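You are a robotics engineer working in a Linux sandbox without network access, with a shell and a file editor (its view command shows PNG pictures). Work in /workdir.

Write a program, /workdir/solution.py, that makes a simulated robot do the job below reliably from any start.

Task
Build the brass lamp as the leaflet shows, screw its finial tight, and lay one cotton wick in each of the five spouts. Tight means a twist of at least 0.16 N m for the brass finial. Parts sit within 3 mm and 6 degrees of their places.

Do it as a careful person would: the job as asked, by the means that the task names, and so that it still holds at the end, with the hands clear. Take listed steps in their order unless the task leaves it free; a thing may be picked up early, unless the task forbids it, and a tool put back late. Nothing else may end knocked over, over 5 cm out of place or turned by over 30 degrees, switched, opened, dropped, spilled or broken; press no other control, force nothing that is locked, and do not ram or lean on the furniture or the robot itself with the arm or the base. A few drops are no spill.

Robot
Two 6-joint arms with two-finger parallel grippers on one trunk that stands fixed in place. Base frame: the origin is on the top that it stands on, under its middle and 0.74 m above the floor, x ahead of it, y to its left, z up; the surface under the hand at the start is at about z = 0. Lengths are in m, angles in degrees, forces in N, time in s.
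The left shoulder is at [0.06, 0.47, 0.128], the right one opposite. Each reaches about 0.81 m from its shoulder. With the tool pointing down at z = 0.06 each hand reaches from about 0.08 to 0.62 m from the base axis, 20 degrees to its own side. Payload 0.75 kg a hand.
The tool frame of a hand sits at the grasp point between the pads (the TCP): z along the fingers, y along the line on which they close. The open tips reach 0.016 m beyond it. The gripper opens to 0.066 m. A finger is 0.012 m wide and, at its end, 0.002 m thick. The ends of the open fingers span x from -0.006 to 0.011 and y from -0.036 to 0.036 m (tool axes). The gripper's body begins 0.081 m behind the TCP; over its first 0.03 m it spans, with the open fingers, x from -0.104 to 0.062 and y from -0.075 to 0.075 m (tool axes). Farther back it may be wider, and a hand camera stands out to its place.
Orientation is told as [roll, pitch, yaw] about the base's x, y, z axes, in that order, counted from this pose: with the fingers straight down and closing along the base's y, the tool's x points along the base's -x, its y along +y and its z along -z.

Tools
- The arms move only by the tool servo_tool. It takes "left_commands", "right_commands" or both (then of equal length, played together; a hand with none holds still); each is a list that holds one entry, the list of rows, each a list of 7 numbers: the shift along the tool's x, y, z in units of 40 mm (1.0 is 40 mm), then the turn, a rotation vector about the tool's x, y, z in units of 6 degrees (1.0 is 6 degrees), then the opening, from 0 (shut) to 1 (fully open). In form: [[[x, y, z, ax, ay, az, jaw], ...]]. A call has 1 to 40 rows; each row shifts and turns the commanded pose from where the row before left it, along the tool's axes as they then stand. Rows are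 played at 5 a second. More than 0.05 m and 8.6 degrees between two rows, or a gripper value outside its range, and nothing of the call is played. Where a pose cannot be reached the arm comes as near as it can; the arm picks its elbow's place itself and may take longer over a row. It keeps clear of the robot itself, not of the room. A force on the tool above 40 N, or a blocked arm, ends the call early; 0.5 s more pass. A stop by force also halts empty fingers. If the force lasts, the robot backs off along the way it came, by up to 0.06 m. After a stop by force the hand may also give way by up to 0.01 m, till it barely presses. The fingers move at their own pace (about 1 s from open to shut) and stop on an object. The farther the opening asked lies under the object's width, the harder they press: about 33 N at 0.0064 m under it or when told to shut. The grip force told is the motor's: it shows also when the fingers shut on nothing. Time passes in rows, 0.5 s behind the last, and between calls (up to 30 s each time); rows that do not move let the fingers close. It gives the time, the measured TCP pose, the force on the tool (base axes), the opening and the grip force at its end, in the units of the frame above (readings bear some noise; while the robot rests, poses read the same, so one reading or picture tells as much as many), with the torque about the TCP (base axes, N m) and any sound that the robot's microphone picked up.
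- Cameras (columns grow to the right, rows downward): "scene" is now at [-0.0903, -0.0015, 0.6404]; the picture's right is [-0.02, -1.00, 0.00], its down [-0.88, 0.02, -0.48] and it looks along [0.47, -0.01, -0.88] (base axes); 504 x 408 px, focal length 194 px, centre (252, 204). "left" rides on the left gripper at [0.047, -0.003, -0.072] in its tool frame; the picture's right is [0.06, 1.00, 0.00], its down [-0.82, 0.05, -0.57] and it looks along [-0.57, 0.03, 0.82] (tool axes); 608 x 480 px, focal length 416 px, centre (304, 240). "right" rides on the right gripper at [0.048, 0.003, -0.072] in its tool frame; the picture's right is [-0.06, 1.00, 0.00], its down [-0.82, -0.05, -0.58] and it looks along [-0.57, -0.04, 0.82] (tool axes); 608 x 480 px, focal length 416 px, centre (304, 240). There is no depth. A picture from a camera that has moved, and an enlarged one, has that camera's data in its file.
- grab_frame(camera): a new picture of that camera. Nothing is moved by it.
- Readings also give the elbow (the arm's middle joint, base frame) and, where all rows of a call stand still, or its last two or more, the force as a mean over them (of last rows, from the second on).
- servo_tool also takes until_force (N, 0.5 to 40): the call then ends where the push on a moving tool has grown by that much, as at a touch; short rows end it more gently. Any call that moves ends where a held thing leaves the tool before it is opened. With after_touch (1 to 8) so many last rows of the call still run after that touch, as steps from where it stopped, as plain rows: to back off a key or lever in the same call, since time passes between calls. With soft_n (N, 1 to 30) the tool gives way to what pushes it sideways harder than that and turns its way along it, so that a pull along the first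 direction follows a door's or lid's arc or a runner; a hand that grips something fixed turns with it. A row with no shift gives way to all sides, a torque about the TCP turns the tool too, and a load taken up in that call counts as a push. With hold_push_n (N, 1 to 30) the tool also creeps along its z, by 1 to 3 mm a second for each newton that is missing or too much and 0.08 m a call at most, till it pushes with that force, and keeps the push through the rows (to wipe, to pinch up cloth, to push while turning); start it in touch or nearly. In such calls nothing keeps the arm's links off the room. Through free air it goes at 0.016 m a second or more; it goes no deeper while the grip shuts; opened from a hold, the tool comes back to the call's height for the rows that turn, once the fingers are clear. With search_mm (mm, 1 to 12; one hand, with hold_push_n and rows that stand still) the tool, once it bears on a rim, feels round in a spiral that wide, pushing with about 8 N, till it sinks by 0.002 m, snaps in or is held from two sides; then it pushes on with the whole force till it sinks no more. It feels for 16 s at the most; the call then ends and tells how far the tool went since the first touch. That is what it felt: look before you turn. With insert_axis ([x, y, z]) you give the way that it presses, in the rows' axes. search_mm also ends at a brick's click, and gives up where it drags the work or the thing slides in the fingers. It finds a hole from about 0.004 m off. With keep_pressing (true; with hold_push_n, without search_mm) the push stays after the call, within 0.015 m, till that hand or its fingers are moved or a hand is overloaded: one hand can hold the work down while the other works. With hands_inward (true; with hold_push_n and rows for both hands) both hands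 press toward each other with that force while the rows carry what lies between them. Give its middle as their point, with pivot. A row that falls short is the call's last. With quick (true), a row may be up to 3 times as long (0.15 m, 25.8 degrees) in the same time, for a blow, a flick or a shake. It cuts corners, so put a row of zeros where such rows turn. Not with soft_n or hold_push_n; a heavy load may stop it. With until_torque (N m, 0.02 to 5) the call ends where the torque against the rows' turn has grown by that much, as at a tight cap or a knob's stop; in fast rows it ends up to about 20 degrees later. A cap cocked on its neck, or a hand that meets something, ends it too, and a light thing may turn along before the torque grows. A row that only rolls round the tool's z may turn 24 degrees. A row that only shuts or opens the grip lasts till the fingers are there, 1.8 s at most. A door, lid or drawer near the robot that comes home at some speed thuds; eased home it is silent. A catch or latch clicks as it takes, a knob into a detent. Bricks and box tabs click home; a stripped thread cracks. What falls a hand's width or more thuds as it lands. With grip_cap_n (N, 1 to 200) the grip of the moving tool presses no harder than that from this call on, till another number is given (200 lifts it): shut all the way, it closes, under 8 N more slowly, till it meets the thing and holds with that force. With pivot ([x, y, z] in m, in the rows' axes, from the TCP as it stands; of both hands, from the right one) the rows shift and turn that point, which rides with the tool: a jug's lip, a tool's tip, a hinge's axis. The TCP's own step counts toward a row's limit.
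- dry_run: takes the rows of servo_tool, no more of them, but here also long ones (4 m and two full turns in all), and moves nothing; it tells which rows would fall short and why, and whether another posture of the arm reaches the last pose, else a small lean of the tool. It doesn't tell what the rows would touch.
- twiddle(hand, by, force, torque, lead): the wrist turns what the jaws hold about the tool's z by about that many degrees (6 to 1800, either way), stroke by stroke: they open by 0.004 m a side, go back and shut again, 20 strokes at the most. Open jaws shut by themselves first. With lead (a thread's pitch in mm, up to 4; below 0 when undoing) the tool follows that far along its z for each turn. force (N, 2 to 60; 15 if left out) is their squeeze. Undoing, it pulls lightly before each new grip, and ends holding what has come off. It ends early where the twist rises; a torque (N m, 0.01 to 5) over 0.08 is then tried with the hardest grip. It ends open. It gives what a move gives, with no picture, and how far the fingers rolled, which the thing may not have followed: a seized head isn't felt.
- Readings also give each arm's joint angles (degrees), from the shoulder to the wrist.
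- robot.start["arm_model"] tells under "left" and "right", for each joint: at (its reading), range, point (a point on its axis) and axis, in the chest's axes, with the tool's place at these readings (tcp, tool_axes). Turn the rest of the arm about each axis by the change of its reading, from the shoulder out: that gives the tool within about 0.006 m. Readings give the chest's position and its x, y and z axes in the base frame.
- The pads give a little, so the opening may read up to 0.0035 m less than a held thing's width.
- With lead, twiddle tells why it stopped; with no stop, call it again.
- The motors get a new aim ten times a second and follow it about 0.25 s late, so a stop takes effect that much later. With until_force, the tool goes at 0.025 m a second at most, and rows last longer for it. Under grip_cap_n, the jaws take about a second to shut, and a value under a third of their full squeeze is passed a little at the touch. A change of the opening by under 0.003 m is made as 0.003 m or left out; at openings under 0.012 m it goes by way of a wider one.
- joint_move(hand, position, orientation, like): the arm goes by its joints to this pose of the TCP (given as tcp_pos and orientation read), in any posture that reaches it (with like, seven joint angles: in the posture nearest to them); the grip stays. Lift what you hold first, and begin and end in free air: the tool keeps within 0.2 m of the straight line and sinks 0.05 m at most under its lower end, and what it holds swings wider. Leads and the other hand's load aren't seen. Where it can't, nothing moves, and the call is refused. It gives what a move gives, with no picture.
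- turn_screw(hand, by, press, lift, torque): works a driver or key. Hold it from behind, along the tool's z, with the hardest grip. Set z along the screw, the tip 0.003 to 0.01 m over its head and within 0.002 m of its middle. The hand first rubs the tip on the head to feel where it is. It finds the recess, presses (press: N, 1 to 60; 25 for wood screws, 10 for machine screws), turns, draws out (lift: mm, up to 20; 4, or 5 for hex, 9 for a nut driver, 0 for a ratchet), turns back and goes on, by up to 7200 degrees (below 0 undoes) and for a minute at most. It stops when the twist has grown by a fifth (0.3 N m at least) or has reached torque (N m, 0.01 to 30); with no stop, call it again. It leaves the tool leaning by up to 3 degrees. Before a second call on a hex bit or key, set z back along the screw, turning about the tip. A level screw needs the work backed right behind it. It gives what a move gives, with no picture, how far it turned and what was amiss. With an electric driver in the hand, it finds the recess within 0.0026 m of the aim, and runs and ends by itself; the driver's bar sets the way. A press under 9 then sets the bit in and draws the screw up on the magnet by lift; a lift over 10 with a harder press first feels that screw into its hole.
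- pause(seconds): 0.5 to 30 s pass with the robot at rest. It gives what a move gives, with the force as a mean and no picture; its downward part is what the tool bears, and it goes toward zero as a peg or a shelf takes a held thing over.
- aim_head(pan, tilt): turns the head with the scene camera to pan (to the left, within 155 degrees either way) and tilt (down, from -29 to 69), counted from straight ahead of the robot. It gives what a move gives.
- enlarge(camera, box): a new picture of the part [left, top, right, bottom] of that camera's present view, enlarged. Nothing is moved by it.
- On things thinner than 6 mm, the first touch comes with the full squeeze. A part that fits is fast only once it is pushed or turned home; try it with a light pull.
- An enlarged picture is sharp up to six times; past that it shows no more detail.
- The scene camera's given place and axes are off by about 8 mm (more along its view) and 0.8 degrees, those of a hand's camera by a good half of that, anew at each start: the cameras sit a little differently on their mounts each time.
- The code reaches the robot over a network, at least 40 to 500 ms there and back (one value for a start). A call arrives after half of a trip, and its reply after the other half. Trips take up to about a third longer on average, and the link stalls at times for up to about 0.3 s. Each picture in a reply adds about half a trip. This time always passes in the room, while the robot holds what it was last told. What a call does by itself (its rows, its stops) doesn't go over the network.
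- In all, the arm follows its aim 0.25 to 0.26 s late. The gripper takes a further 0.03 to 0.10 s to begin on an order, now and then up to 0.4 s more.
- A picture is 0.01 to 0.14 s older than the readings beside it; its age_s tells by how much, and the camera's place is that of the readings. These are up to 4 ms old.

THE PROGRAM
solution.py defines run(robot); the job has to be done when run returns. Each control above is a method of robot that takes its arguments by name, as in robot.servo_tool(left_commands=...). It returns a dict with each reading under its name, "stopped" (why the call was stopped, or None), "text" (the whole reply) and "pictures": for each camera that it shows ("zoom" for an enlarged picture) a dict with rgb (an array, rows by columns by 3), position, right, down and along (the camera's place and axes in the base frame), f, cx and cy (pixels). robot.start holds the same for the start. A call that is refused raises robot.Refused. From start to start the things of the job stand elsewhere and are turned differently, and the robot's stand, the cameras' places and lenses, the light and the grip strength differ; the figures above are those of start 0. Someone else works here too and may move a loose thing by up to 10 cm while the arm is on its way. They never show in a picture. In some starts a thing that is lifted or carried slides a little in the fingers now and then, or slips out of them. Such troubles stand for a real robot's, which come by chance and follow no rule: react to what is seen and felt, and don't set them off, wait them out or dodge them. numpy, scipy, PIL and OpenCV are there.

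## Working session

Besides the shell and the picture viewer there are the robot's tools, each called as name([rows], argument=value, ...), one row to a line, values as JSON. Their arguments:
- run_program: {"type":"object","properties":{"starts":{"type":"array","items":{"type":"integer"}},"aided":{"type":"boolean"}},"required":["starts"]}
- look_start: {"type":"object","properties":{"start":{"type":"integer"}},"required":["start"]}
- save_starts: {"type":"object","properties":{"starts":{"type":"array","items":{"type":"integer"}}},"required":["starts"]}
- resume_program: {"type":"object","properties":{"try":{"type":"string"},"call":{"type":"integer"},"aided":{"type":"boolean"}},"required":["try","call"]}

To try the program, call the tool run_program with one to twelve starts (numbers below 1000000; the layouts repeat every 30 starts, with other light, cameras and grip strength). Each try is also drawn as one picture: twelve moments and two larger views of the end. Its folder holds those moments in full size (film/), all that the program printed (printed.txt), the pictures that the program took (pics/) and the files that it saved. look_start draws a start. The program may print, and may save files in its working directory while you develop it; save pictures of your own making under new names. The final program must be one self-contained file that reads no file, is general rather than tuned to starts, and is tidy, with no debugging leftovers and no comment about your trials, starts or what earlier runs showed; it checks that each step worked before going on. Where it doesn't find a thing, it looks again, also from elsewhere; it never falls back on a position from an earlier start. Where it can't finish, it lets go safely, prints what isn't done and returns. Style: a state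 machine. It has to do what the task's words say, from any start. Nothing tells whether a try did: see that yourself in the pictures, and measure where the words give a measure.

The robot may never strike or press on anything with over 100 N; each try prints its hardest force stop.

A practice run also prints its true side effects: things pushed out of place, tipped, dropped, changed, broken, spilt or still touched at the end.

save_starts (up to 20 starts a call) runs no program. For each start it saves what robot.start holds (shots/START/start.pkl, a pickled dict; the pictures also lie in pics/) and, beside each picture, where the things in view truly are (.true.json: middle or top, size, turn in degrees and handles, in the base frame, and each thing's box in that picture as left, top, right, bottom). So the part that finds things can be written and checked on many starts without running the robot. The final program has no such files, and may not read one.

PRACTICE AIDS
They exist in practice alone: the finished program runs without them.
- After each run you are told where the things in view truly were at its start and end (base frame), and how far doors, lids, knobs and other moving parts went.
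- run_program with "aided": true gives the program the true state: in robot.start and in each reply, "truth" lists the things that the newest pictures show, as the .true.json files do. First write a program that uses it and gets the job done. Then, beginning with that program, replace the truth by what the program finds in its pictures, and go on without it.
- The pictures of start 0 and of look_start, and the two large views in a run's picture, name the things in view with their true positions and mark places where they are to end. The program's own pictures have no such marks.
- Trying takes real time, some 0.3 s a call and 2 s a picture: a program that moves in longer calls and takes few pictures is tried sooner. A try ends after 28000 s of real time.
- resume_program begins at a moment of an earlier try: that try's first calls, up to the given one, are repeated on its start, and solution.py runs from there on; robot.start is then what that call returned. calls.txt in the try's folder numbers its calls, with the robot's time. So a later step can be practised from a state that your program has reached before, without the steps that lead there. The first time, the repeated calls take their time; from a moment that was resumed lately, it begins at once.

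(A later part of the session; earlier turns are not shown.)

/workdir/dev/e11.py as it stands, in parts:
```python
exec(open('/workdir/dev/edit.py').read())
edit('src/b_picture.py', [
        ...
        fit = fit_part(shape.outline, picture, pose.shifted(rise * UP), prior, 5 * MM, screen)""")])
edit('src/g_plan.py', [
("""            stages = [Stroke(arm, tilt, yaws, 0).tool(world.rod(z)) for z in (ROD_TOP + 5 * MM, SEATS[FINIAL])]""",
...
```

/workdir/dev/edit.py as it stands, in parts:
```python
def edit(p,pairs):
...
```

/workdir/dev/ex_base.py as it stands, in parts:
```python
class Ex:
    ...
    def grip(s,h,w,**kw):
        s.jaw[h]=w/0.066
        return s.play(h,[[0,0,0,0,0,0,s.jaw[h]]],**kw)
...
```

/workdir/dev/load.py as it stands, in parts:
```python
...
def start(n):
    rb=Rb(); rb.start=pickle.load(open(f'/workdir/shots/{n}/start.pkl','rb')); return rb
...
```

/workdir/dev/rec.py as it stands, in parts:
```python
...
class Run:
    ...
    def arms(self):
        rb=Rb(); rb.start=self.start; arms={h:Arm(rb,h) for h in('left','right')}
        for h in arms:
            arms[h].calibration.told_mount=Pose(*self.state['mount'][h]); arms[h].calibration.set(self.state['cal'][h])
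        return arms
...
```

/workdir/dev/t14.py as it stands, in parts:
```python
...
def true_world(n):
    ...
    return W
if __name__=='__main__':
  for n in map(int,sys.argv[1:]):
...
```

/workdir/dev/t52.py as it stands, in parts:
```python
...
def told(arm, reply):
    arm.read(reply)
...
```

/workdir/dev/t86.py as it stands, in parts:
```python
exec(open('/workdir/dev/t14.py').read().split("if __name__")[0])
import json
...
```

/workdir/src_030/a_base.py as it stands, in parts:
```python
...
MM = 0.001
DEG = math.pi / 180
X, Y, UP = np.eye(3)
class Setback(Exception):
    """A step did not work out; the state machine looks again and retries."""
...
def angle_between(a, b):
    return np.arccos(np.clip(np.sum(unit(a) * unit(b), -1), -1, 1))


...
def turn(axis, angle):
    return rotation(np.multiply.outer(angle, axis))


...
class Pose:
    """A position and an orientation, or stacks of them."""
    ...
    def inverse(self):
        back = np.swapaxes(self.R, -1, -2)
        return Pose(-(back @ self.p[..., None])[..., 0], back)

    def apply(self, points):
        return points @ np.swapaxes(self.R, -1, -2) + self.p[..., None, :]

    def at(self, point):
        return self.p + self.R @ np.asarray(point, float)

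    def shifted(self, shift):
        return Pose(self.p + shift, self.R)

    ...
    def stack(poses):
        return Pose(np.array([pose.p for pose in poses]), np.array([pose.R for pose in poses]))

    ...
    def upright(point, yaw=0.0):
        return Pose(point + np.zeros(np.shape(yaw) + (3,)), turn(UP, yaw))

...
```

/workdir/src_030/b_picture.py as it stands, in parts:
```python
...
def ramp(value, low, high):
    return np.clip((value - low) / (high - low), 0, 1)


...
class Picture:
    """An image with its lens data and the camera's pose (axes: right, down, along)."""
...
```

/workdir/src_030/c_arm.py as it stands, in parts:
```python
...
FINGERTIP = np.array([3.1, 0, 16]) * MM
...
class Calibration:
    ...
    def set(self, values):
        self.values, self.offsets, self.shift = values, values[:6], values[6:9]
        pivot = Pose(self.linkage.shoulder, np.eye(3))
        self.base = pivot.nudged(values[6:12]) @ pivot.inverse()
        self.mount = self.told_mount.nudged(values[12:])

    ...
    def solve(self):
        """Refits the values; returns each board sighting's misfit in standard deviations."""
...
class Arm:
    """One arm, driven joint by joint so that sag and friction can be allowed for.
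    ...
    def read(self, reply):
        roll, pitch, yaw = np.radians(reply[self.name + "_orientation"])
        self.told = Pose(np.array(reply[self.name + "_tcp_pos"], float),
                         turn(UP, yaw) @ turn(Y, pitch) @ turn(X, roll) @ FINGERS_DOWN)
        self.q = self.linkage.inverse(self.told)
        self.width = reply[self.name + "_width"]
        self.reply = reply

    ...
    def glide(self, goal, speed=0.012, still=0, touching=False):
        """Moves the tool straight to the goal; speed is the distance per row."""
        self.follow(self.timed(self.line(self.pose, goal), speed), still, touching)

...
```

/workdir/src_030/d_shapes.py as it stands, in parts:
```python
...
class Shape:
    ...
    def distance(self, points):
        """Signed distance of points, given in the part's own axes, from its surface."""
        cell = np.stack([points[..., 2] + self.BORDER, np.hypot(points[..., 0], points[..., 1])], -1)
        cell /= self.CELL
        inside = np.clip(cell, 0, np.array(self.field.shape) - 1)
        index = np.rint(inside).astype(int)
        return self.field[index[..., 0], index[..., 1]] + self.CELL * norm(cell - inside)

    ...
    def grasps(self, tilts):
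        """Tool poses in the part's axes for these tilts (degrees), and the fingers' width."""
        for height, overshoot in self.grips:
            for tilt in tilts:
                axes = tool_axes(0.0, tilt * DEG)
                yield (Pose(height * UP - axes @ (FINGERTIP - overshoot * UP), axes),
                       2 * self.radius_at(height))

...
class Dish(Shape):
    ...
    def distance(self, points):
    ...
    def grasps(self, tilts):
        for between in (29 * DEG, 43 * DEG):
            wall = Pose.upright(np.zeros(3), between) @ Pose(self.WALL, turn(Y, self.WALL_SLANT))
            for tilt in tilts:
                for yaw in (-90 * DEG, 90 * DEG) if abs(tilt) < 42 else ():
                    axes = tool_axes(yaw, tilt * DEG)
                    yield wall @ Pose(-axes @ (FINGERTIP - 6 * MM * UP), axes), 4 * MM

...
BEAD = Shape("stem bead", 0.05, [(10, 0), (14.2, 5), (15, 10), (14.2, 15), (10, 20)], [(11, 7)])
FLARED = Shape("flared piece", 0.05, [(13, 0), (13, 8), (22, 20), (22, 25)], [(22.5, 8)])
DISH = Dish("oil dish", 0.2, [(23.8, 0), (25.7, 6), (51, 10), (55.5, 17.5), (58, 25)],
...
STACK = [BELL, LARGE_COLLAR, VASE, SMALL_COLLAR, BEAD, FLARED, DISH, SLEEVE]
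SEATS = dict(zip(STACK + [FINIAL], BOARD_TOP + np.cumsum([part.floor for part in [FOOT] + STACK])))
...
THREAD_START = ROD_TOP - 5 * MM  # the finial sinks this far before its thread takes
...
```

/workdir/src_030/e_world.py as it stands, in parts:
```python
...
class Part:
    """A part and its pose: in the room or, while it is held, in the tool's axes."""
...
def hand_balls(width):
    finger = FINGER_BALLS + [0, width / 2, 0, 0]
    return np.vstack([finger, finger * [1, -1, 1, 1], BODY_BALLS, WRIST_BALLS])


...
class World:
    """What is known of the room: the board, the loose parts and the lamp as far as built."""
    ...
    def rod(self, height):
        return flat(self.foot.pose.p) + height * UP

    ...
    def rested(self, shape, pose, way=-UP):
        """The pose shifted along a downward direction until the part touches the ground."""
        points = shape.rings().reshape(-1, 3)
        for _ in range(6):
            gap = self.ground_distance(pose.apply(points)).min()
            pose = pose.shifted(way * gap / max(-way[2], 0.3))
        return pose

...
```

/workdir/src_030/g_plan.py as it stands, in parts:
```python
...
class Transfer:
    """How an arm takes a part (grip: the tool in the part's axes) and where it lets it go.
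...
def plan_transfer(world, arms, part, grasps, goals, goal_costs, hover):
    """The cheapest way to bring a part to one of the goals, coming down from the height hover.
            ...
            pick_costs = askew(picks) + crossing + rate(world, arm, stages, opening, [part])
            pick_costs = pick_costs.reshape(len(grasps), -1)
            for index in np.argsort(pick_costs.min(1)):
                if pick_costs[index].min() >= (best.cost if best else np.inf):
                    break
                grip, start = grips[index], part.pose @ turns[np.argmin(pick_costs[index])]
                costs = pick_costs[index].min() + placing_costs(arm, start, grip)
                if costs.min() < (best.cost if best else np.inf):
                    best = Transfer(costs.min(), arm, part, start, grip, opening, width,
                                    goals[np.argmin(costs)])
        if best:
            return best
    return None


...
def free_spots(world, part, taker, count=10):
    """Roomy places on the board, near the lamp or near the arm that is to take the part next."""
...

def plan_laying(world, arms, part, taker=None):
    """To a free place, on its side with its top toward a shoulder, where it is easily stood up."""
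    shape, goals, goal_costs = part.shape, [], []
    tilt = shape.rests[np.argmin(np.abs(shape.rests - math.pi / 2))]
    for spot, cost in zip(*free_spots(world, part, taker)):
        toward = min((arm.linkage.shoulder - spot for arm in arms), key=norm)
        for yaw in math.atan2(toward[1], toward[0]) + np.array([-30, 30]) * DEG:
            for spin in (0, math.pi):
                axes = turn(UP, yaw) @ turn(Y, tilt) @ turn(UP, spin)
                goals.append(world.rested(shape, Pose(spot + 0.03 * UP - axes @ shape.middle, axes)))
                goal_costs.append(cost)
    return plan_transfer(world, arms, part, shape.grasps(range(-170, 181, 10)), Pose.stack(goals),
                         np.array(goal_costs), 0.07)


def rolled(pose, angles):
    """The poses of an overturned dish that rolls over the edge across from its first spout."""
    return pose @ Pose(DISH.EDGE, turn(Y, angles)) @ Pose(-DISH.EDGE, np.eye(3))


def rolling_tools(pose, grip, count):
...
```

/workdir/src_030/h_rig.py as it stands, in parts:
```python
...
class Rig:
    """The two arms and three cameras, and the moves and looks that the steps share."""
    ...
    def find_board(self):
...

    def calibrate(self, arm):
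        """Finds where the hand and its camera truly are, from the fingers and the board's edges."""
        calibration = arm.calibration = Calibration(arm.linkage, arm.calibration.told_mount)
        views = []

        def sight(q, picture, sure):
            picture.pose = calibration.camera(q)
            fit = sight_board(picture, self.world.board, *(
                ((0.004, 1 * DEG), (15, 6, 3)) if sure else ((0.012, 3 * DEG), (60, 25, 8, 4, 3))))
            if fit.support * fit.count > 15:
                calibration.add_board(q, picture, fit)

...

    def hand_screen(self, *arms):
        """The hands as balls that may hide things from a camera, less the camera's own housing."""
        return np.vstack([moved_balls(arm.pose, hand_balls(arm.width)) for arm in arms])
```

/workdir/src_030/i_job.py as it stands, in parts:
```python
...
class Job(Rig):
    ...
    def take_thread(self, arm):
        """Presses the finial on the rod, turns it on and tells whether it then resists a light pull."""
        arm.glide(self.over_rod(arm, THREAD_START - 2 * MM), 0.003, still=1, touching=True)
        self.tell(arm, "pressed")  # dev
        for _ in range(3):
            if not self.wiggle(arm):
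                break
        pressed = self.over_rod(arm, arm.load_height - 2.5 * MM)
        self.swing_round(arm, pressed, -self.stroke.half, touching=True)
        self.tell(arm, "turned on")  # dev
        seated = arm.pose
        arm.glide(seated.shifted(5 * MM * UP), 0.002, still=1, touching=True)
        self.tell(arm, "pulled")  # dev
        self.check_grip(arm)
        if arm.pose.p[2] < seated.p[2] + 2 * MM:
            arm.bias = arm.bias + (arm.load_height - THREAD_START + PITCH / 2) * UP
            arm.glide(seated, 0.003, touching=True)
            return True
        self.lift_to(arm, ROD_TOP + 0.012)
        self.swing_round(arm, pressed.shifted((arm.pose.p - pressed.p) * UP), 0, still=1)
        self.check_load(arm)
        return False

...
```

View /workdir/pics/cal122.png

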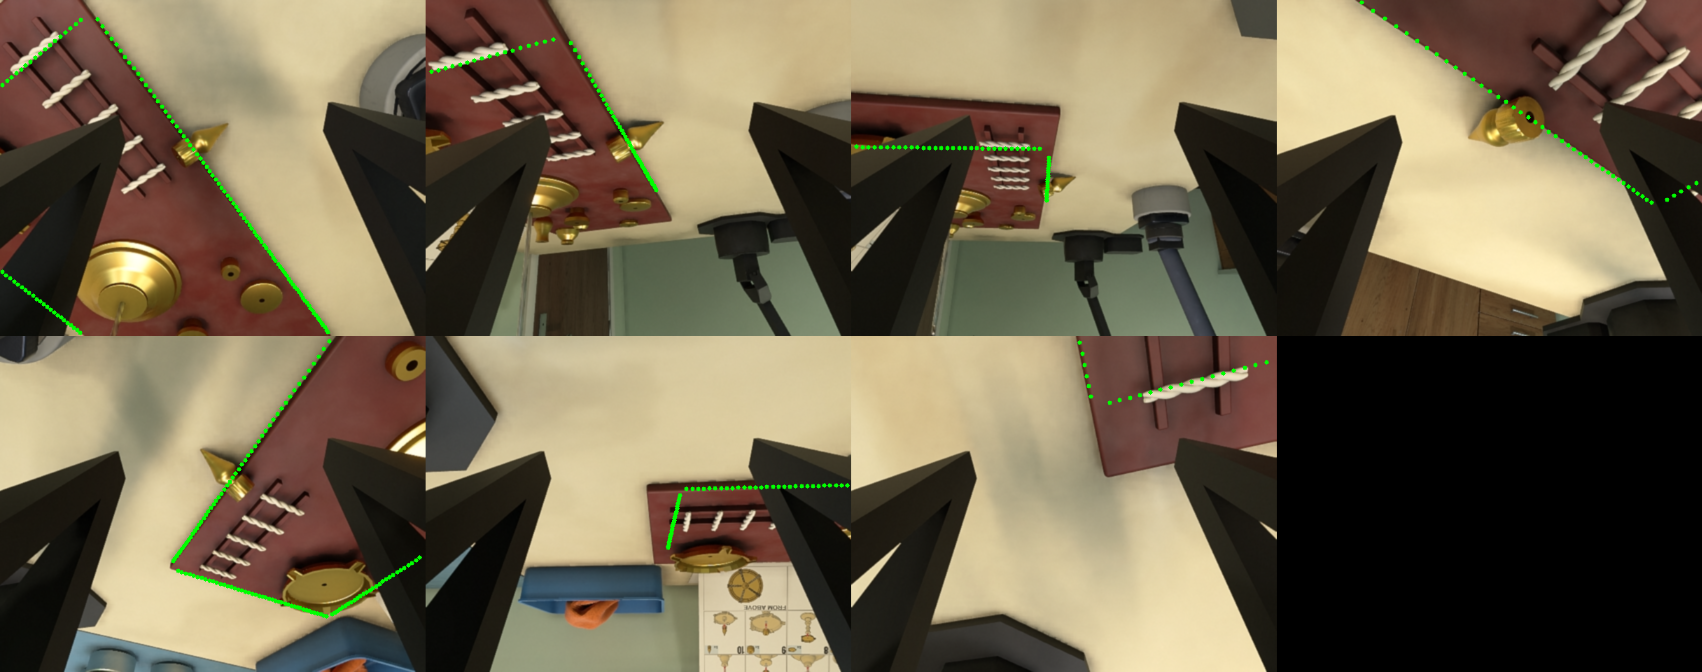

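View /workdir/pics/f123.png

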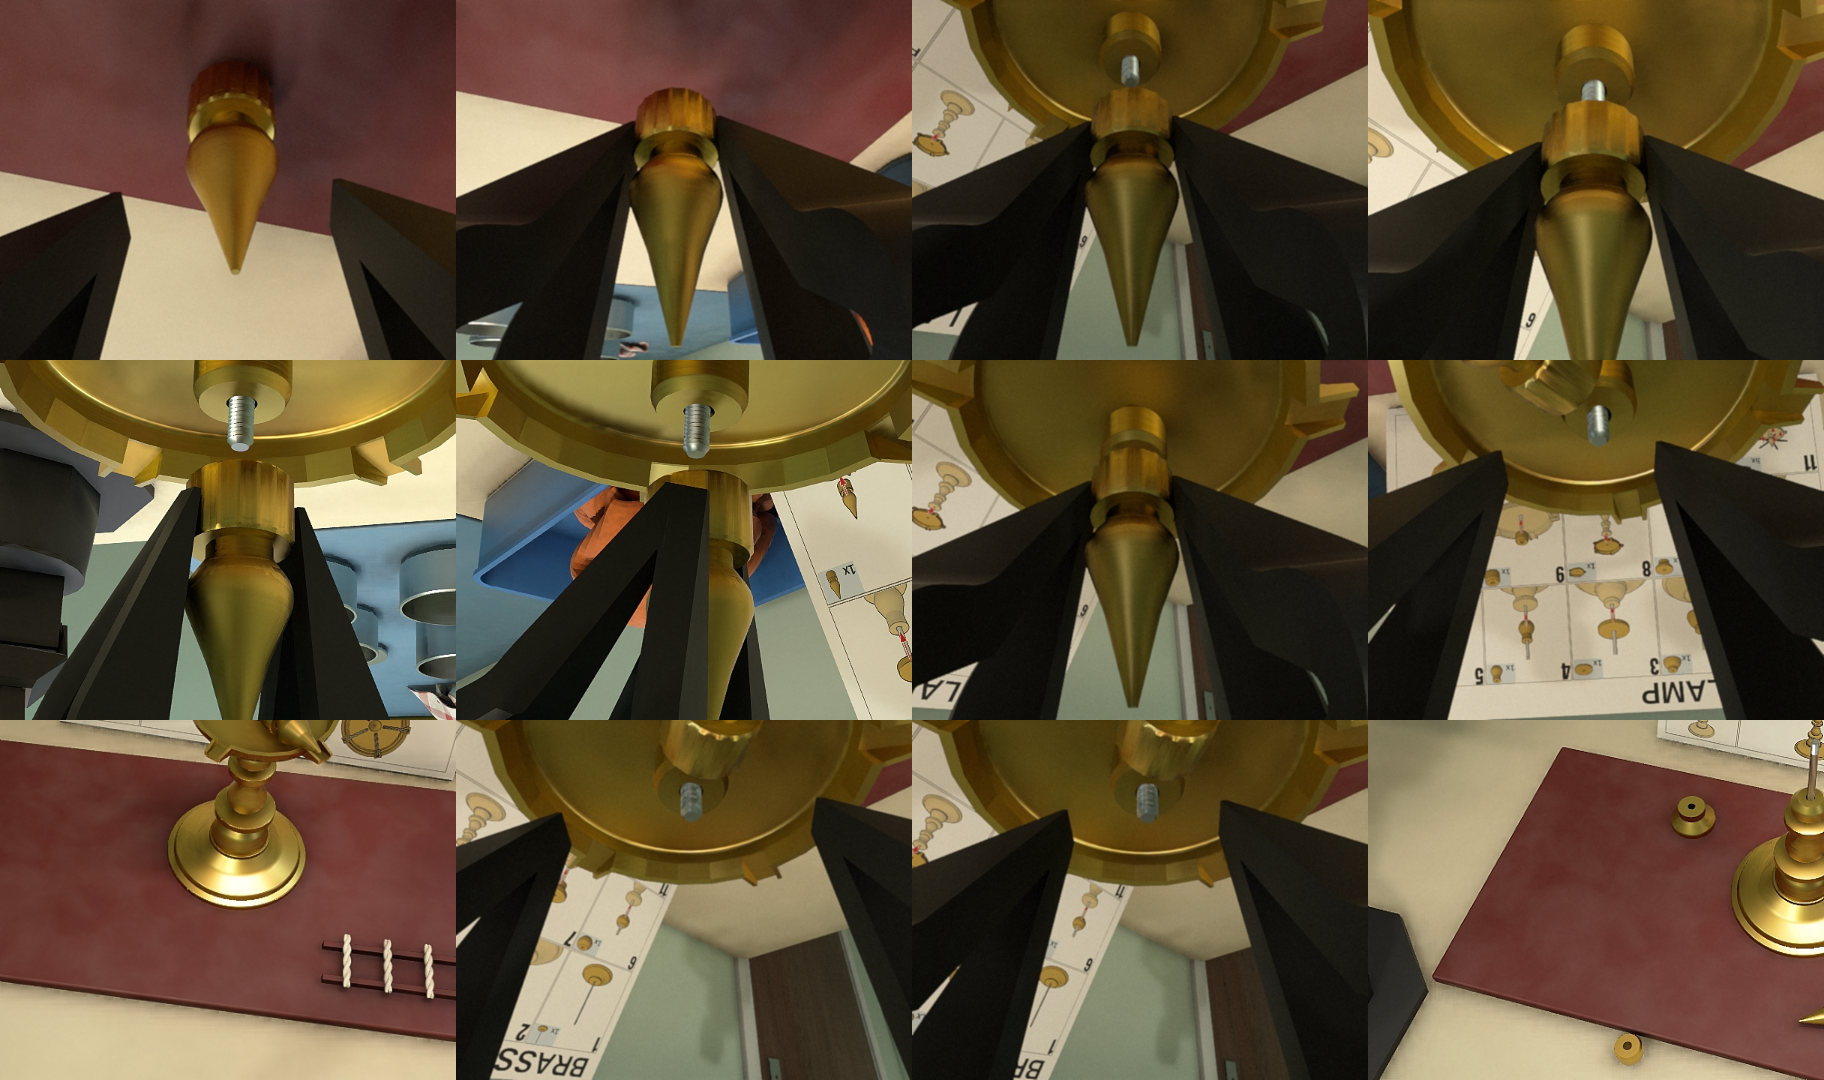

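```bash
cd /workdir; cat /tmp/t87.txt; grep -n "def take_thread" -A24 src/i_job.py | grep dev | cut -c1-250; grep -n "THREAD_START\|ROD_TOP\b" src/d_shapes.py src/a_base.py | head -4; for d in runs/028_* runs/021_*; do echo ${d: -2} $(sed -n '/STATE start_finial/,/STATE screw/p' $d/printed.txt | grep -i "wiggled\|pull\|thread\|turned" | sed 's/^\[[^]]*\]//' | tr '\n' '|' | cut -c1-260); done; for n in 355 357 359 365 370; do cat runs/030_start123/pics/${n}_zoom.json | cut -c1-150; echo; done; sed -n '/^class Arm/,$p' src/c_arm.py | grep -v "# dev" | sed -n 22,175p; sed -n '/^class Shape/,/def resting_axes/p' src/d_shapes.py; sed -n 243,258p src/d_shapes.py
```

```text
0.025 [[13.  0.]
 [13.  8.]
 [22. 20.]
 [22. 25.]] [0.   1.15 3.14] False
1.0 plan_threading (np.float64(0.2968322590429893), 'left')
1.0 plan_standing (np.float64(1.08077439864425), 'left')
1.0 plan_laying (np.float64(2.243721581958679), 'left')
-1.0 plan_threading None
-1.0 plan_standing None
-1.0 plan_laying None
600-        self.tell(arm, "pressed")  # dev
606-        self.tell(arm, "turned on")  # dev
609-        self.tell(arm, "pulled")  # dev
src/d_shapes.py:253:ROD_RADIUS, ROD_TOP = 3 * MM, BOARD_TOP + 0.217
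src/d_shapes.py:255:THREAD_START = ROD_TOP - 5 * MM  # the finial sinks this far before its thread takes
76 wiggled [ 0.74 1.11 -4.63] from -0.1| wiggled [ 0.79 0.67 -5.04] from -5.0| turned on [ 1.21 -0.44 -5.24] [-4.2, 9.4, -5.7] [-0.25, -0.06, 0.05] w 22.7 [] []| pulled [ 1.21 -0.46 -5.13] [-6.5, 15.2, -13.0] [-0.29, -0.05, -0.01] w 22.7 [] []|
77 wiggled [-0.12 0.95 -2.81] from -2.7| turned on [-0.89 0.86 -3.72] [-3.5, 9.5, -4.1] [-0.19, 0.02, 0.01] w 23.0 [] []| pulled [-0.98 0.98 -3.74] [-6.6, 11.7, -11.5] [-0.23, -0.07, 0.05] w 23.0 [] []|
78 wiggled [ 0.15 0.02 -4.04] from -2.1| wiggled [ 0.09 0.81 -4.99] from -5.0| turned on [-0.36 0.11 -5.33] [-1.6, -2.2, 2.7] [0.04, -0.11, 0.01] w 22.6 [] []| pulled [-0.45 0.09 -5.19] [-8.9, -13.7, -13.7] [0.18, -0.3, 0.0] w 22.6 [] []|
80 wiggled [-0.38 0.02 -4.29] from -4.3| turned on [-0.57 0.78 -4.5 ] [-4.5, -11.0, -6.4] [0.17, 0.0, -0.02] w 22.6 [] []| pulled [-0.12 1.12 -4.33] [-2.3, -2.3, -0.6] [-0.08, -0.16, 0.03] w 22.6 [] []|
81 wiggled [-0.25 0.43 -6.37] from -6.4| turned on [-0.67 1.07 -6.68] [-7.4, -11.4, -6.8] [0.21, 0.03, 0.12] w 22.4 [] []| pulled [-0.58 1.03 -6.49] [-9.3, -16.1, -12.1] [0.49, -0.06, 0.01] w 22.4 [] []|
83 wiggled [ 0.61 0.78 -5.31] from -0.4| wiggled [ 0.14 0.91 -5.31] from -5.0| turned on [ 0.94 1.38 -5.17] [-10.4, 12.7, -7.5] [-0.07, -0.23, 0.09] w 23.5 [] []| pulled [ 0.88 1.49 -5.05] [-10.7, 13.2, -13.5] [-0.25, -0.12, 0.05] w 23.3 [] []|
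84 wiggled [-0.01 -1.16 -3.84] from -3.8| turned on [ 0.32 0.28 -4.21] [-1.6, -1.3, 3.9] [0.02, -0.01, 0.05] w 22.4 [] []| pulled [ 0.25 0.23 -4. ] [-5.4, -14.0, -12.1] [0.24, -0.12, 0.03] w 22.4 [] []|
85 wiggled [-0.69 -0.16 -3.38] from -3.3| turned on [-1.98 -0.44 -3.62] [5.8, -8.2, 1.8] [-0.19, 0.01, 0.02] w 22.6 [] []| pulled [-2. -0.39 -3.56] [-6.4, 8.3, -12.7] [-0.4, 0.05, 0.01] w 22.6 [] []|
86 wiggled [-0.24 0.41 -6.24] from -4.7| turned on [ 0.81 0.27 -6.53] [-6.7, 8.9, -6.6] [-0.28, -0.22, 0.06] w 23.4 [] []| pulled [ 0.95 0.21 -6.14] [-10.1, 11.7, -13.4] [-0.28, -0.27, 0.04] w 23.4 [] []|
87 wiggled [0.51 1.58 0.05] from -0.0| turned on [-0.59 -1.66 0.05] [3.4, -11.0, 5.3] [0.15, 0.08, 0.05] w 23.5 [] []| pulled [ 1.76 -1.5 4.2 ] [-5.3, 11.4, -8.4] [-0.14, -0.12, 0.02] w 23.5 [] []| wiggled [-0.78 0.16 -4.17] from 0.6| wiggled [-0
88 wiggled [-0.45 -0.78 -5.54] from -4.7| turned on [-0.06 -1.42 -6.16] [-5.8, 8.9, -4.5] [-0.37, 0.03, 0.01] w 22.4 [] []| pulled [-0.09 -1.34 -6.02] [-8.3, 16.5, -13.6] [-0.35, 0.02, 0.0] w 22.4 [] []|
89 wiggled [-0.31 0.68 -2.76] from 1.4| wiggled [-0.05 0.54 -4. ] from -3.7| turned on [ 0.68 0.83 -4.27] [-2.5, -6.3, -5.3] [0.28, -0.17, 0.07] w 22.6 [] []| pulled [ 0.76 0.84 -4.19] [-6.0, -12.6, -12.0] [0.27, -0.19, 0.02] w 22.6 [] []|
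60 wiggled [ 0.33 -0.88 0.11] from 0.3| turned on [ 0.8 0.16 -0.29] [-3.3, -12.7, -6.7] [0.12, -0.12, 0.05] w 23.5 [] []| pulled [1.79 0.36 4.42] [-4.9, -13.4, -7.7] [0.2, -0.04, 0.01] w 23.5 [] []| wiggled [-0.23 -0.33 -4.36] from -1.0| wiggled [
62 wiggled [-0.49 -0.15 -6.67] from -2.1| wiggled [-0.76 0.77 -6.44] from -6.5| turned on [-0.08 0.75 -6.57] [-11.3, 11.2, -7.5] [-0.1, -0.17, 0.11] w 22.9 [] []| pulled [-0.09 0.86 -6.57] [-11.1, 10.7, -13.8] [-0.14, -0.17, 0.04] w 22.9 [] []|
63 wiggled [ 0.2 1.53 -0.91] from 2.3| wiggled [ 0.67 2.34 -2.65] from -1.5| turned on [ 0.37 2.92 -2.6 ] [-2.3, -5.9, -6.3] [0.27, -0.25, 0.12] w 22.7 [] []| pulled [ 0.48 2.86 -2.53] [-7.8, -13.1, -13.0] [0.34, -0.07, 0.07] w 22.7 [] []|
64 wiggled [-0.35 0.71 -1.75] from -1.7| turned on [-1.11 -0.19 -0.67] [-6.2, 7.8, -3.8] [-0.06, -0.28, 0.05] w 22.6 [] []| pulled [-1.24 -0.08 -0.6 ] [-7.3, 10.8, -11.8] [-0.19, -0.06, 0.04] w 22.6 [] []|
65 wiggled [-0.65 0.67 -7.48] from -2.8| wiggled [-0.43 0.91 -7.2 ] from -7.5| turned on [-1.37 0.85 -7.51] [-5.3, -9.9, -5.9] [0.25, -0.04, 0.13] w 23.2 [] []| pulled [-1.48 0.8 -7.44] [-7.6, -12.5, -12.0] [0.28, -0.2, -0.04] w 23.2 [] []|
66 wiggled [ 0.2 -0.25 -3.36] from -3.4| turned on [ 0.01 -0.53 -2.13] [6.1, -11.6, 4.6] [0.12, 0.15, 0.03] w 22.7 [] []| pulled [-0.01 -0.6 -2.18] [-6.5, 11.0, -10.7] [-0.35, -0.11, -0.04] w 22.7 [] []|
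67 wiggled [ 0.14 1.13 -4.82] from -4.8| turned on [ 0.19 -0.19 -4.92] [-8.3, 9.3, -5.5] [-0.03, -0.06, 0.11] w 23.1 [] []| pulled [ 0.27 -0.11 -4.78] [-10.8, 12.5, -13.6] [-0.16, -0.06, -0.02] w 22.7 [] []|
68 wiggled [-0.05 0.75 -3.61] from -3.6| turned on [-0.74 -0.07 -4.72] [-6.6, 10.1, -3.0] [-0.06, -0.17, 0.08] w 23.2 [] []| pulled [-0.81 -0.05 -4.66] [-7.1, 12.3, -12.2] [-0.28, -0.02, -0.03] w 23.2 [] []|
70 wiggled [ 0.02 0.78 -5.66] from -0.6| wiggled [ 0.12 0.96 -5.81] from -5.8| turned on [-0.57 0.1 -5.99] [4.0, -7.4, 1.1] [0.03, 0.2, 0.05] w 22.7 [] []| pulled [-0.55 0.23 -5.87] [-8.6, 11.6, -12.5] [-0.29, -0.07, 0.04] w 22.7 [] []|
71 wiggled [-0.09 0.56 -6.54] from -2.7| wiggled [-0.53 1.38 -6.47] from -6.2| turned on [ 0.21 1.3 -6.42] [-9.6, 13.0, -5.3] [-0.02, 0.09, 0.1] w 22.6 [] []| pulled [ 0.35 1.3 -6.18] [-10.2, 9.6, -12.0] [-0.34, -0.21, -0.03] w 22.6 [] []|
74 wiggled [ 0.2 2.3 -5.07] from -0.0| wiggled [ 0.36 1.76 -4.63] from -3.6| turned on [ 0.56 1.61 -3.8 ] [6.9, -9.5, 3.4] [0.4, 0.03, 0.03] w 23.1 [] []| pulled [ 0.6 1.69 -3.64] [-4.4, 8.9, -11.0] [-0.33, -0.17, -0.01] w 23.1 [] []|
75 wiggled [ 0.78 1.55 -3.88] from 1.0| wiggled [ 1.03 2.13 -4.59] from -4.6| turned on [ 0.92 2.09 -4.56] [-3.9, -8.3, -5.9] [0.1, -0.04, 0.11] w 22.4 [] []| pulled [ 0.9 2.25 -4.52] [-6.8, -14.2, -12.1] [0.28, -0.15, 0.02] w 22.4 [] []|
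{"position": [0.3376, -0.0844, 0.3156], "right": [-0.7346, 0.675, 0.0687], "down": [0.465, 0.4271, 0.7754], "along": [0.4941, 0.6015, -0.6277], "f": 5

{"position": [0.4381, 0.1704, 0.3387], "right": [0.9468, -0.3204, -0.0319], "down": [-0.0448, -0.229, 0.9724], "along": [-0.3188, -0.9192, -0.2312], "

{"position": [0.2659, 0.1431, 0.3375], "right": [0.8419, 0.5362, -0.0612], "down": [0.2013, -0.2067, 0.9575], "along": [0.5007, -0.8184, -0.2819], "f"

{"position": [0.3314, -0.0916, 0.301], "right": [-0.7309, 0.6785, 0.0735], "down": [0.4296, 0.3737, 0.8221], "along": [0.5303, 0.6325, -0.5646], "f": 

{"position": [0.311, -0.0322, 0.3061], "right": [0.1734, 0.9832, 0.0569], "down": [0.5953, -0.1506, 0.7892], "along": [0.7845, -0.103, -0.6115], "f": 

        self.lose_track()
        self.calibration = Calibration(
            self.linkage, self.told.inverse() @ Picture(start["pictures"][name]).told)

    def read(self, reply):
        roll, pitch, yaw = np.radians(reply[self.name + "_orientation"])
        self.told = Pose(np.array(reply[self.name + "_tcp_pos"], float),
                         turn(UP, yaw) @ turn(Y, pitch) @ turn(X, roll) @ FINGERS_DOWN)
        self.q = self.linkage.inverse(self.told)
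        self.width = reply[self.name + "_width"]
        self.reply = reply

    @property
    def pose(self):
        return self.calibration.tool(self.q)

    @property
    def load_pose(self):
        return self.pose @ self.held.pose

    @property
    def load_height(self):
        """The height of the held part's foot, as it stands to the rod."""
        return self.load_pose.p[2] - self.bias[2]

    def joints(self, pose):
        return self.calibration.joints(pose)

    def band(self, q):
        """Joint angle minus command for a joint that last moved up, and down."""
        torque = self.linkage.weight_torques(q, self.held.shape.mass if self.held else 0.0)
        friction = self.STICK + self.DRAG * np.abs(torque)
        return self.SAG * torque - friction, self.SAG * torque + friction

    def lose_track(self):
        """Guesses the command after a call that has changed it in its own way."""
        self.command, self.tracked = self.q - np.mean(self.band(self.q), 0), False

    def jump(self, q):
        """Goes there by joint_move, after which the command is known exactly."""
        self.command = q - np.mean(self.band(q), 0)
        goal = self.linkage.forward(self.command)
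        R = goal.R @ FINGERS_DOWN
        angles = math.atan2(R[2, 1], R[2, 2]), -math.asin(R[2, 0]), math.atan2(R[1, 0], R[0, 0])
        self.read(self.robot.joint_move(
            hand=self.name, position=goal.p.tolist(), orientation=np.degrees(angles).tolist(),
            like=np.degrees(np.insert(q * self.linkage.signs, 2, 0)).tolist()))
        self.tracked = True

    def regain_track(self):
        """Makes the command known again, drawing a nearly straight arm in a little for it."""
        if not self.tracked:
            tool = self.linkage.forward(self.q)
            inward = unit(flat(self.linkage.shoulder - tool.p)) * ramp(self.q[2], 30 * DEG, 20 * DEG)
            self.jump(self.linkage.inverse(tool.shifted(4 * MM * inward)))

    def commands_for(self, path):
        """Joint commands that lead the joints from where they are along this path."""
        low, high = self.band(path)
        lag, before, commands = self.q - self.command, self.q, []
        for q, up, down in zip(path, low, high):
            moving = ramp(np.abs(q - before), 0.01 * DEG, 0.04 * DEG)
            lag = lag + moving * (np.where(q > before, up, down) - lag)
            commands.append(q - lag)
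            before = q
        return np.array(commands)

    def rows_for(self, commands, quick):
        """servo_tool rows for these commands."""
        commands = np.vstack([self.command, commands])
        while True:
            poses = self.linkage.forward(commands)
            steps = poses[:-1].inverse() @ poses[1:]
            spins = rotation_vector(steps.R)
            long = np.nonzero((norm(steps.p) > 0.049) | (norm(spins) > (25 if quick else 8.5) * DEG))[0]
            if len(long) == 0:
                break
            commands = np.insert(commands, long + 1, (commands[long] + commands[long + 1]) / 2, 0)
        jaw = np.full((len(spins), 1), np.clip(self.jaw / FULL_OPENING, 0, 1))
        return np.hstack([steps.p / 0.04, spins / (6 * DEG), jaw])

    def learn(self, before, commands):
        """Corrects the tracked command by where the joints have stopped after these commands."""
        expected = before
        for command, low, high in zip(commands, *self.band(commands)):
            expected = np.clip(expected, command + low, command + high)
        self.command = self.command + 0.35 * np.clip(self.q - expected, -2 * DEG, 2 * DEG)

    def timed(self, waypoints, speed=0.04):
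        """One set of joint angles per row along the waypoints, easing in and out."""
        corners = np.vstack([self.q, waypoints])
        shares = np.linspace(0, 1, 9)[1:, None, None]
        dense = corners[:-1] + shares * np.diff(corners, axis=0)
        dense = np.vstack([self.q, dense.swapaxes(0, 1).reshape(-1, 6)])
        poses = self.linkage.forward(dense)
        steps = poses[1:].minus(poses[:-1])
        rows = np.maximum(norm(steps[:, :3]) / speed, norm(steps[:, 3:]) / (7 * DEG))
        rows = np.maximum(rows, np.abs(np.diff(dense, axis=0)).max(1) / (10 * DEG))
        done = np.concatenate([[0], np.cumsum(rows + 1e-9)])
        count = math.ceil(done[-1] + (1.2 if speed * done[-1] > 0.012 else 0))
        pace = np.minimum(np.minimum(np.arange(count) + 0.7, count - np.arange(count) - 0.55), 1.4)
        marks = np.cumsum(pace) / pace.sum() * done[-1]
        return np.column_stack([np.interp(marks, done, column) for column in dense.T])

    def send(self, rows, **options):
        reply = self.robot.servo_tool(**{self.name + "_commands": [np.asarray(rows).tolist()]}, **options)
        self.read(reply)
        if reply["stopped"] or "out of reach" in reply["text"]:
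            self.lose_track()
            raise Setback(f"the {self.name} arm was stopped: {reply['stopped'] or 'out of reach'}")

    def follow(self, path, still=0, touching=False, **options):
        """Plays one set of joint angles per row, then some rows that stand still."""
        if not self.linkage.allows(path, 0).all() or np.abs(np.diff(path, axis=0)).max(initial=0) > 1:
            raise Setback(f"the {self.name} arm can't follow that path")
        before, commands = self.q, self.commands_for(path)
        rows = self.rows_for(np.vstack([commands] + [commands[-1]] * still), options.get("quick"))
        for first in range(0, len(rows), 40):
            self.send(rows[first:first + 40], **options)
        self.command = commands[-1]
        if not touching:
            self.learn(before, commands)

    def line(self, start, goal):
        """Joint angles along a straight line of the tool."""
        twist = goal.minus(start)
        count = 1 + int(max(norm(twist[:3]) / 0.008, norm(twist[3:]) / (4 * DEG)))
        twists = np.outer(np.arange(1, count + 1) / count, twist)
        path = self.joints(start.nudged(twists))
        if not self.linkage.allows(path).all():
            raise Setback(f"the {self.name} arm can't go straight there")
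        return path

    def glide(self, goal, speed=0.012, still=0, touching=False):
        """Moves the tool straight to the goal; speed is the distance per row."""
        self.follow(self.timed(self.line(self.pose, goal), speed), still, touching)

    def settle(self, goal, tolerance, point=FINGERTIP, tries=8):
        """Glides there and corrects till a point of the tool is close enough; returns its miss."""
        for attempt in range(tries):
            self.glide(goal, speed=0.008, still=2)
            miss = self.pose.at(point) - goal.at(point)
            blocked = attempt > 0 and norm(miss) > 8 * MM
            if blocked or norm(miss / tolerance) < 1.12 ** attempt:
                break
        return norm(miss)

    def set_jaw(self, width, rows=1, **options):
        self.jaw = width
        self.send([[0.0] * 6 + [float(np.clip(width / FULL_OPENING, 0, 1))]] * rows, **options)

class Shape:
    """A turned part, given by its profile (radius and height in mm) from the bottom up.

    grips pairs each height at which the fingers may hold it with how far their tips pass
    the axis; holes are the radii of the bore in its bottom and top face; hollow continues
    the profile inward from the top rim. The fingers press with at most squeeze (N), open by
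    play to let it go, and draw back by withdrawal.
    """
    CELL, BORDER = 0.5 * MM, 30 * MM

    def __init__(self, name, mass, profile, grips=(), holes=(3.6, 3.6), hollow=(),
                 squeeze=200, play=16, withdrawal=45):
        self.name, self.mass, self.squeeze = name, mass, squeeze
        self.play, self.withdrawal = play * MM, withdrawal * MM
        self.profile, self.grips, self.holes = (np.array(v) * MM for v in (profile, grips, holes))
        self.radius, self.height = self.profile.max(0)
        self.middle = UP * self.height / 2
        self.reversible = np.allclose(self.profile[::-1] * [1, -1] + [0, self.height], self.profile)
        section = np.vstack([self.profile[0] * [0, 1], self.profile, self.profile[-1] * [0, 1]])
        self.normals = unit(np.diff(section, axis=0)[:, ::-1] * [1, -1])
        if hollow:
            section = np.vstack([section[:-1], np.array(hollow) * MM])
        self.floor = section[-1, 1]
        size = (np.array([self.height + self.BORDER, self.radius]) + self.BORDER) / self.CELL
        solid = np.zeros(size.astype(int), np.uint8)
        cv2.fillPoly(solid, [np.int32((section + [0, self.BORDER]) / self.CELL * 16)], 1, shift=4)
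        self.field = self.CELL * (ndimage.distance_transform_edt(1 - solid)
                                  - ndimage.distance_transform_edt(solid) + solid)
        self.rests = self.resting_tilts(solid)

    def resting_tilts(self, solid):
        """The tilts of the axis at which the part lies still on a level top."""
        rows, columns = np.nonzero(solid)
        balance = np.array([0, np.average(rows, weights=columns) * self.CELL - self.BORDER])
        corners = np.vstack([self.profile, self.profile * [-1, 1]])
        hull = corners[cv2.convexHull(np.float32(corners / MM), returnPoints=False)[:, 0]]
        tilts = set()
        for a, b in zip(hull, np.roll(hull, -1, 0)):
            along = unit(b - a)
            if -1 * MM < (balance - a) @ along < norm(b - a) + 1 * MM and norm(b - a) > 5.5 * MM:
                tilt = math.acos(along[0])
                tilts.add(round(min(tilt, math.pi - tilt) if self.reversible else tilt, 2))
        return np.array(sorted(tilts))

    def resting_axes(self):
DISH = Dish("oil dish", 0.2, [(23.8, 0), (25.7, 6), (51, 10), (55.5, 17.5), (58, 25)],
            hollow=[*Dish.BOWL.tolist(), (49, 12), (0, 12)])
SLEEVE = Shape("top sleeve", 0.03, [(10, 0), (11.5, 2.5), (11.5, 15.5), (10, 18)], [(11, 6)])
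FINIAL = Shape("finial", 0.08, [(11.8, 0), (11.8, 16), (7, 16.1), (7, 18.5), (10.3, 23.5), (11.7, 28),
                                (9.8, 34.5), (6.3, 44), (0.9, 62)], [(11, 5), (28, 5)], holes=(3, 0))
WICK = Shape("wick", 0.0, [(3.2, 0), (3.2, 52)], [(21.5, 3.8), (19.5, 2.3), (19.5, 1), (9, 1)],
             holes=(0, 0), squeeze=15, play=8, withdrawal=30)

STACK = [BELL, LARGE_COLLAR, VASE, SMALL_COLLAR, BEAD, FLARED, DISH, SLEEVE]
SEATS = dict(zip(STACK + [FINIAL], BOARD_TOP + np.cumsum([part.floor for part in [FOOT] + STACK])))
ROD_RADIUS, ROD_TOP = 3 * MM, BOARD_TOP + 0.217
THREAD_RADIUS, THREAD_LENGTH, PITCH = 2.75 * MM, 11 * MM, 1 * MM
THREAD_START = ROD_TOP - 5 * MM  # the finial sinks this far before its thread takes
WICK_SEATS = Pose(np.zeros(3), Dish.SPOUT_AXES) @ Pose(np.array([20, 0, 15.2]) * MM, turn(Y, 80 * DEG))
```

```bash
cd /workdir; cat > /tmp/e_e.py <<'EOF'
exec(open('/workdir/dev/edit.py').read())
edit('src/d_shapes.py',[('(22, 20), (22, 25)], [(22.5, 8)])','(22, 20), (22, 25)], [(22.5, 8), (4, 5)])')])
edit('src/g_plan.py',[('''                    best = Transfer(costs.min(), arm, part, start, grip, opening, width,
''','''                    best = Transfer(costs.min(), arm, part, start, grip, opening, grasps[index][1],
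''')])
s=open('/workdir/src/h_rig.py').read(); print(s[s.index('    def calibrate'):s.index('    def hand_screen')])
EOF
python /tmp/e_e.py; python dev/build.py; cat > dev/t88.py <<'EOF'
exec(open('/workdir/dev/t14.py').read().split("if __name__")[0])
rb=start(6); arms=[Arm(rb,h) for h in('left','right')]
s=FLARED
print([t for t in range(-170,181,10) for g,w in list(s.grasps([t]))[1:] if np.min(s.distance(g.apply(hand_balls(w+3*MM)[:,:3]))-hand_balls(w)[:,3])>-0.5*MM],flush=True)
for name in sys.argv[1:]:
  s=[x for x in SEATS if name in x.name][0]
  for tilt in s.rests[1:]:
    W=true_world(6)
    for p in list(W.loose):
        if p.shape in STACK[:STACK.index(s)]: W.loose.remove(p); W.built.append(Part(p.shape,Pose.upright(W.rod(SEATS[p.shape]))))
    part=[p for p in W.loose if p.shape is s][0]; R=turn(Y,tilt)
    spot=np.array([.332,.201,.025]) if s is FLARED else part.middle
    part.pose=W.rested(s,Pose(spot-R@s.middle,R)); out=[]
    for step in range(3):
        for f in (plan_threading,plan_standing,plan_laying):
            p=f(W,arms,part)
            if p: break
        out.append(p and (f.__name__,round(p.cost,1),p.arm.name,round(p.width/MM),round(angle_between(p.grip.axis,-UP)/DEG)))
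        if not p or f is plan_threading: break
        part.pose=p.goal
    print(s.name,tilt,out,flush=True)
EOF
cat > dev/t89.py <<'EOF'
exec(open('/workdir/dev/t14.py').read().split("if __name__")[0])
import json
arm=Arm(start(3),'right')
for n in (353,355,365,370):
    j=json.load(open('/workdir/runs/030_start123/pics/%d_zoom.json'%n)); j['rgb']=np.zeros((480,608,3),np.uint8)
    T=Picture(j).told@arm.calibration.told_mount.inverse(); print(n,T.at(FINGERTIP)/MM,T.axis,math.degrees(math.atan2(*T.R[1::-1,1])),np.degrees(arm.linkage.inverse(T)))
EOF
python dev/t89.py; (OMP_NUM_THREADS=1 timeout 100 python dev/t88.py bell vase > /tmp/t88b.txt 2>&1 &); OMP_NUM_THREADS=1 timeout 100 python dev/t88.py flared; cat /tmp/t88b.txt
```

```text
    def calibrate(self, arm):
        """Finds where the hand and its camera truly are, from the fingers and the board's edges."""
        calibration = arm.calibration = Calibration(arm.linkage, arm.calibration.told_mount)
        views = []

        def sight(q, picture, sure):
            picture.pose = calibration.camera(q)
            fit = sight_board(picture, self.world.board, *(
                ((0.004, 1 * DEG), (15, 6, 3)) if sure else ((0.012, 3 * DEG), (60, 25, 8, 4, 3))))
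            if fit.support * fit.count > 15:
                calibration.add_board(q, picture, fit)

        for goal in plan_calibration(self.world, arm, self.random):
            try:
                self.travel(arm, goal)
            except Setback as setback:
                log("calibration view skipped", setback)  # dev
                continue
            picture = self.look(arm.name)
            picture.pose = calibration.mount
            eye = Pose(picture.pose.p, np.eye(3))
            fit = fit_outline(lambda picture, pose: finger_outline(picture, pose @ eye.inverse(), arm.width),
                              [picture], eye, spread(0.006, 0.8 * DEG), (40, 20, 8, 4, 3), trust=4)
            if fit.support > 0.4:
                calibration.add_fingers(picture, fit)
                calibration.solve()
            views.append((arm.q, picture))
            sight(*views[-1], len(calibration.sightings) > 3)
            calibration.solve()
            log("cal", len(views), fit.support, np.degrees(calibration.offsets))  # dev
        for _ in range(2):
            calibration.sightings = []
            for view in views:
                sight(*view, True)
            misfits = calibration.solve()
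        log("calibrated", arm.name, misfits, np.degrees(calibration.offsets), calibration.values[6:9] / MM, np.degrees(calibration.values[9:12]), calibration.values[12:15] / MM)  # dev
        if (np.sum(misfits < 6) < 5 or not calibration.finger_sightings
                or np.abs(calibration.values / calibration.DOUBT).max() > 8):
            calibration.set(np.zeros(18))
            raise Setback(f"the {arm.name} arm's views of the board don't agree")
        arm.calibrated = True


2974 lines
353 [378.12 -34.06 254.33] [ 0.17  0.29 -0.94] 140.69464368510702 [52.9  25.67 47.64  2.34 87.32  3.05]
355 [379.71 -32.75 244.33] [ 0.14  0.25 -0.96] 140.74393116093353 [52.87 29.34 42.83  2.3  91.65  2.95]
365 [377.49 -36.24 235.19] [ 0.19  0.3  -0.93] 140.37229037174865 [52.99 22.37 57.02  1.94 79.9   3.17]
370 [378.53 -41.05 236.22] [ 0.3   0.   -0.95] 83.30087547857877 [ 58.99  33.61  37.28 -14.97  99.47  62.31]
[-170, -160, -150, -140, -130, -120, -110, -100, -90, -80, -70, 80, 90, 100, 110, 120, 130, 140, 150, 160, 170, 180]
flared piece 1.15 [('plan_standing', np.float64(3.5), 'left', 44, 70), ('plan_threading', np.float64(0.5), 'left', 44, 5)]
flared piece 3.14 [None]
[-170, -160, -150, -140, -130, -120, -110, -100, -90, -80, -70, 80, 90, 100, 110, 120, 130, 140, 150, 160, 170, 180]
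bell piece 2.04 [None]
bell piece 3.14 [None]
vase piece 1.73 [('plan_laying', np.float64(2.7), 'left', 23, 130), ('plan_standing', np.float64(5.4), 'left', 23, 60), ('plan_threading', np.float64(0.9), 'left', 23, 35)]
```

```bash
cd /workdir; cat > /tmp/e_f.py <<'EOF'
exec(open('/workdir/dev/edit.py').read())
edit('src/g_plan.py',[(('def plan_laying(','def rolled(pose'),'''def plan_laying(world, arms, part, taker=None):
    """To a free place, on its side; if it can be, with its top toward a shoulder, to be easily stood up."""
    shape = part.shape
    tilt = shape.rests[np.argmin(np.abs(shape.rests - math.pi / 2))]
    for yaws in ((-30, 30), (-120, -90, -60, 60, 90, 120, 180)):
        goals, goal_costs = [], []
        for spot, cost in zip(*free_spots(world, part, taker)):
            toward = min((arm.linkage.shoulder - spot for arm in arms), key=norm)
            for yaw, spin in itertools.product(yaws, (0, math.pi)):
                axes = turn(UP, math.atan2(toward[1], toward[0]) + yaw * DEG) @ turn(Y, tilt) @ turn(UP, spin)
                goals.append(world.rested(shape, Pose(spot + 0.03 * UP - axes @ shape.middle, axes)))
                goal_costs.append(cost + (abs(yaw) - 30) / 40)
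        plan = plan_transfer(world, arms, part, shape.grasps(range(-170, 181, 10)), Pose.stack(goals),
                             np.array(goal_costs), 0.07)
        if plan:
            return plan
    return None


''')])
edit('src/h_rig.py',[(('        for _ in range(2):\n            calibration.sightings = []','    def hand_screen'),'''        for first in range(len(views)):
            if first:
                # An early view may have been misread and have led the rest astray.
                calibration.sightings = []
                calibration.set(np.zeros(18))
                for view in views[first:] + views[:first]:
                    sight(*view, len(calibration.sightings) > 3)
                    calibration.solve()
            for _ in range(2):
                calibration.sightings = []
                for view in views:
                    sight(*view, True)
                misfits = calibration.solve()
            log("calibrated", arm.name, misfits, np.degrees(calibration.offsets), calibration.values[6:9] / MM, np.degrees(calibration.values[9:12]), calibration.values[12:15] / MM)  # dev
            arm.calibrated = (np.sum(misfits < 6) >= 5 and len(calibration.finger_sightings) > 0
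                              and np.abs(calibration.values / calibration.DOUBT).max() <= 8)
            if arm.calibrated:
                return
        calibration.set(np.zeros(18))
        raise Setback(f"the {arm.name} arm's views of the board don't agree")

''')])
edit('src/i_job.py',[('''        """Presses the finial on the rod, turns it on and tells whether it then resists a light pull."""
''','''        """Presses the finial on the rod, turns it on and tells whether it then resists a light pull.

        The pull is longer where the finial has hardly sunk, as it may just stand on the tip.
        """
'''),
('''        seated = arm.pose
        arm.glide(seated.shifted(5 * MM * UP), 0.002, still=1, touching=True)
''','''        seated, pull = arm.pose, 5 + 4 * ramp(arm.load_height - THREAD_START, 1.5 * MM, 3 * MM)
        arm.glide(seated.shifted(pull * MM * UP), 0.002, still=1, touching=True)
''')])
EOF
python /tmp/e_f.py; python dev/build.py; cat > dev/t90.py <<'EOF'
exec(open('/workdir/dev/t14.py').read().split("if __name__")[0])
import json
def log(*a):
    if a[0]=='calibrated': print('  ',*a,flush=True)
for tag in sys.argv[1:]:
  d='/workdir/runs/'+tag+'/pics/'
  def data(n):
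    j=json.load(open(d+n+'.json')); j['rgb']=cv2.imread(d+n+'.png')[...,::-1].copy(); return j
  names=sorted(f[:-4] for f in os.listdir(d) if f.endswith('.png'))
  rb=start(int(tag.split('start')[1])%30); rig=Rig(rb); rig.world=World(find_board(Picture(data([n for n in names if 'scene' in n][2]))))
  plan_calibration=lambda *a: range(7); rig.travel=lambda *a: None
  for side,k in (('left',0),('right',0),('right',7),('right',14)):
    arm=rig.arms[side]; it=iter([n for n in names if side in n][1+k:]); arm.width=0.066
    def look(name):
        p=Picture(data(next(it))); arm.q=arm.linkage.inverse(p.told@arm.calibration.told_mount.inverse()); return p
    rig.look=look; print(side,k)
    try: rig.calibrate(arm)
    except Setback as e: print(e)
EOF
(OMP_NUM_THREADS=1 timeout 150 python dev/t88.py flared bell > /tmp/t88b.txt 2>&1 &); OMP_NUM_THREADS=1 timeout 100 python dev/t90.py 030_start122; sleep 5; cat /tmp/t88b.txt
```

```text
2990 lines
left 0
   calibrated left [0.71 0.33 0.72 0.59 1.17 0.56 0.52] [-0.05  0.05 -0.43  2.28 -2.11  0.9 ] [-31.4    6.06   0.69] [ 0.1   0.28 -0.05] [ 3.24 -1.29 -5.6 ]
right 0
   calibrated right [1.23 1.73 5.93 7.8 ] [ 0.84 -1.74  8.42  1.39 -8.05  0.37] [ -5.02 -28.73  30.04] [0.49 0.05 0.84] [-3.25 -4.66 -1.27]
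   calibrated right [1.62 1.33 1.38 0.63 1.88 0.63 1.25] [-0.18  0.14 -0.13  2.75  0.27 -1.46] [-13.74   6.45   0.43] [ 0.41  0.02 -0.18] [-0.8  -4.11  0.25]
right 7
   calibrated right [1.18 1.73 1.64 6.5  7.56] [ 0.97 -2.16  8.52  1.65 -7.77  0.66] [ -1.73 -27.84  28.03] [ 0.46 -0.08  0.97] [-3.3  -4.86 -1.31]
   calibrated right [1.04 0.99 1.65 0.95 1.42 0.74 1.11] [-0.22  0.25 -0.32  2.77  0.38 -1.53] [-14.29   5.82   0.48] [ 0.46  0.1  -0.22] [-0.83 -4.14  0.24]
right 14
   calibrated right [1.3  1.96 1.82 6.29 7.53] [ 0.91 -1.84  8.29  1.59 -7.69  0.52] [ -3.13 -28.31  27.24] [ 0.58 -0.21  0.91] [-3.33 -4.67 -1.33]
   calibrated right [0.71 0.85 1.53 0.22 1.46 0.78 0.84] [-0.2   0.32 -0.11  2.74  0.17 -1.5 ] [-14.22   6.19   1.21] [ 0.46  0.   -0.2 ] [-0.8  -4.05  0.26]
[-170, -160, -150, -140, -130, -120, -110, -100, -90, -80, -70, 80, 90, 100, 110, 120, 130, 140, 150, 160, 170, 180]
flared piece 1.15 [('plan_standing', np.float64(3.5), 'left', 44, 70), ('plan_threading', np.float64(0.5), 'left', 44, 5)]
flared piece 3.14 [('plan_laying', np.float64(5.5), 'left', 26, 130), ('plan_threading', np.float64(0.5), 'left', 44, 40)]
bell piece 2.04 [None]
bell piece 3.14 [None]
```

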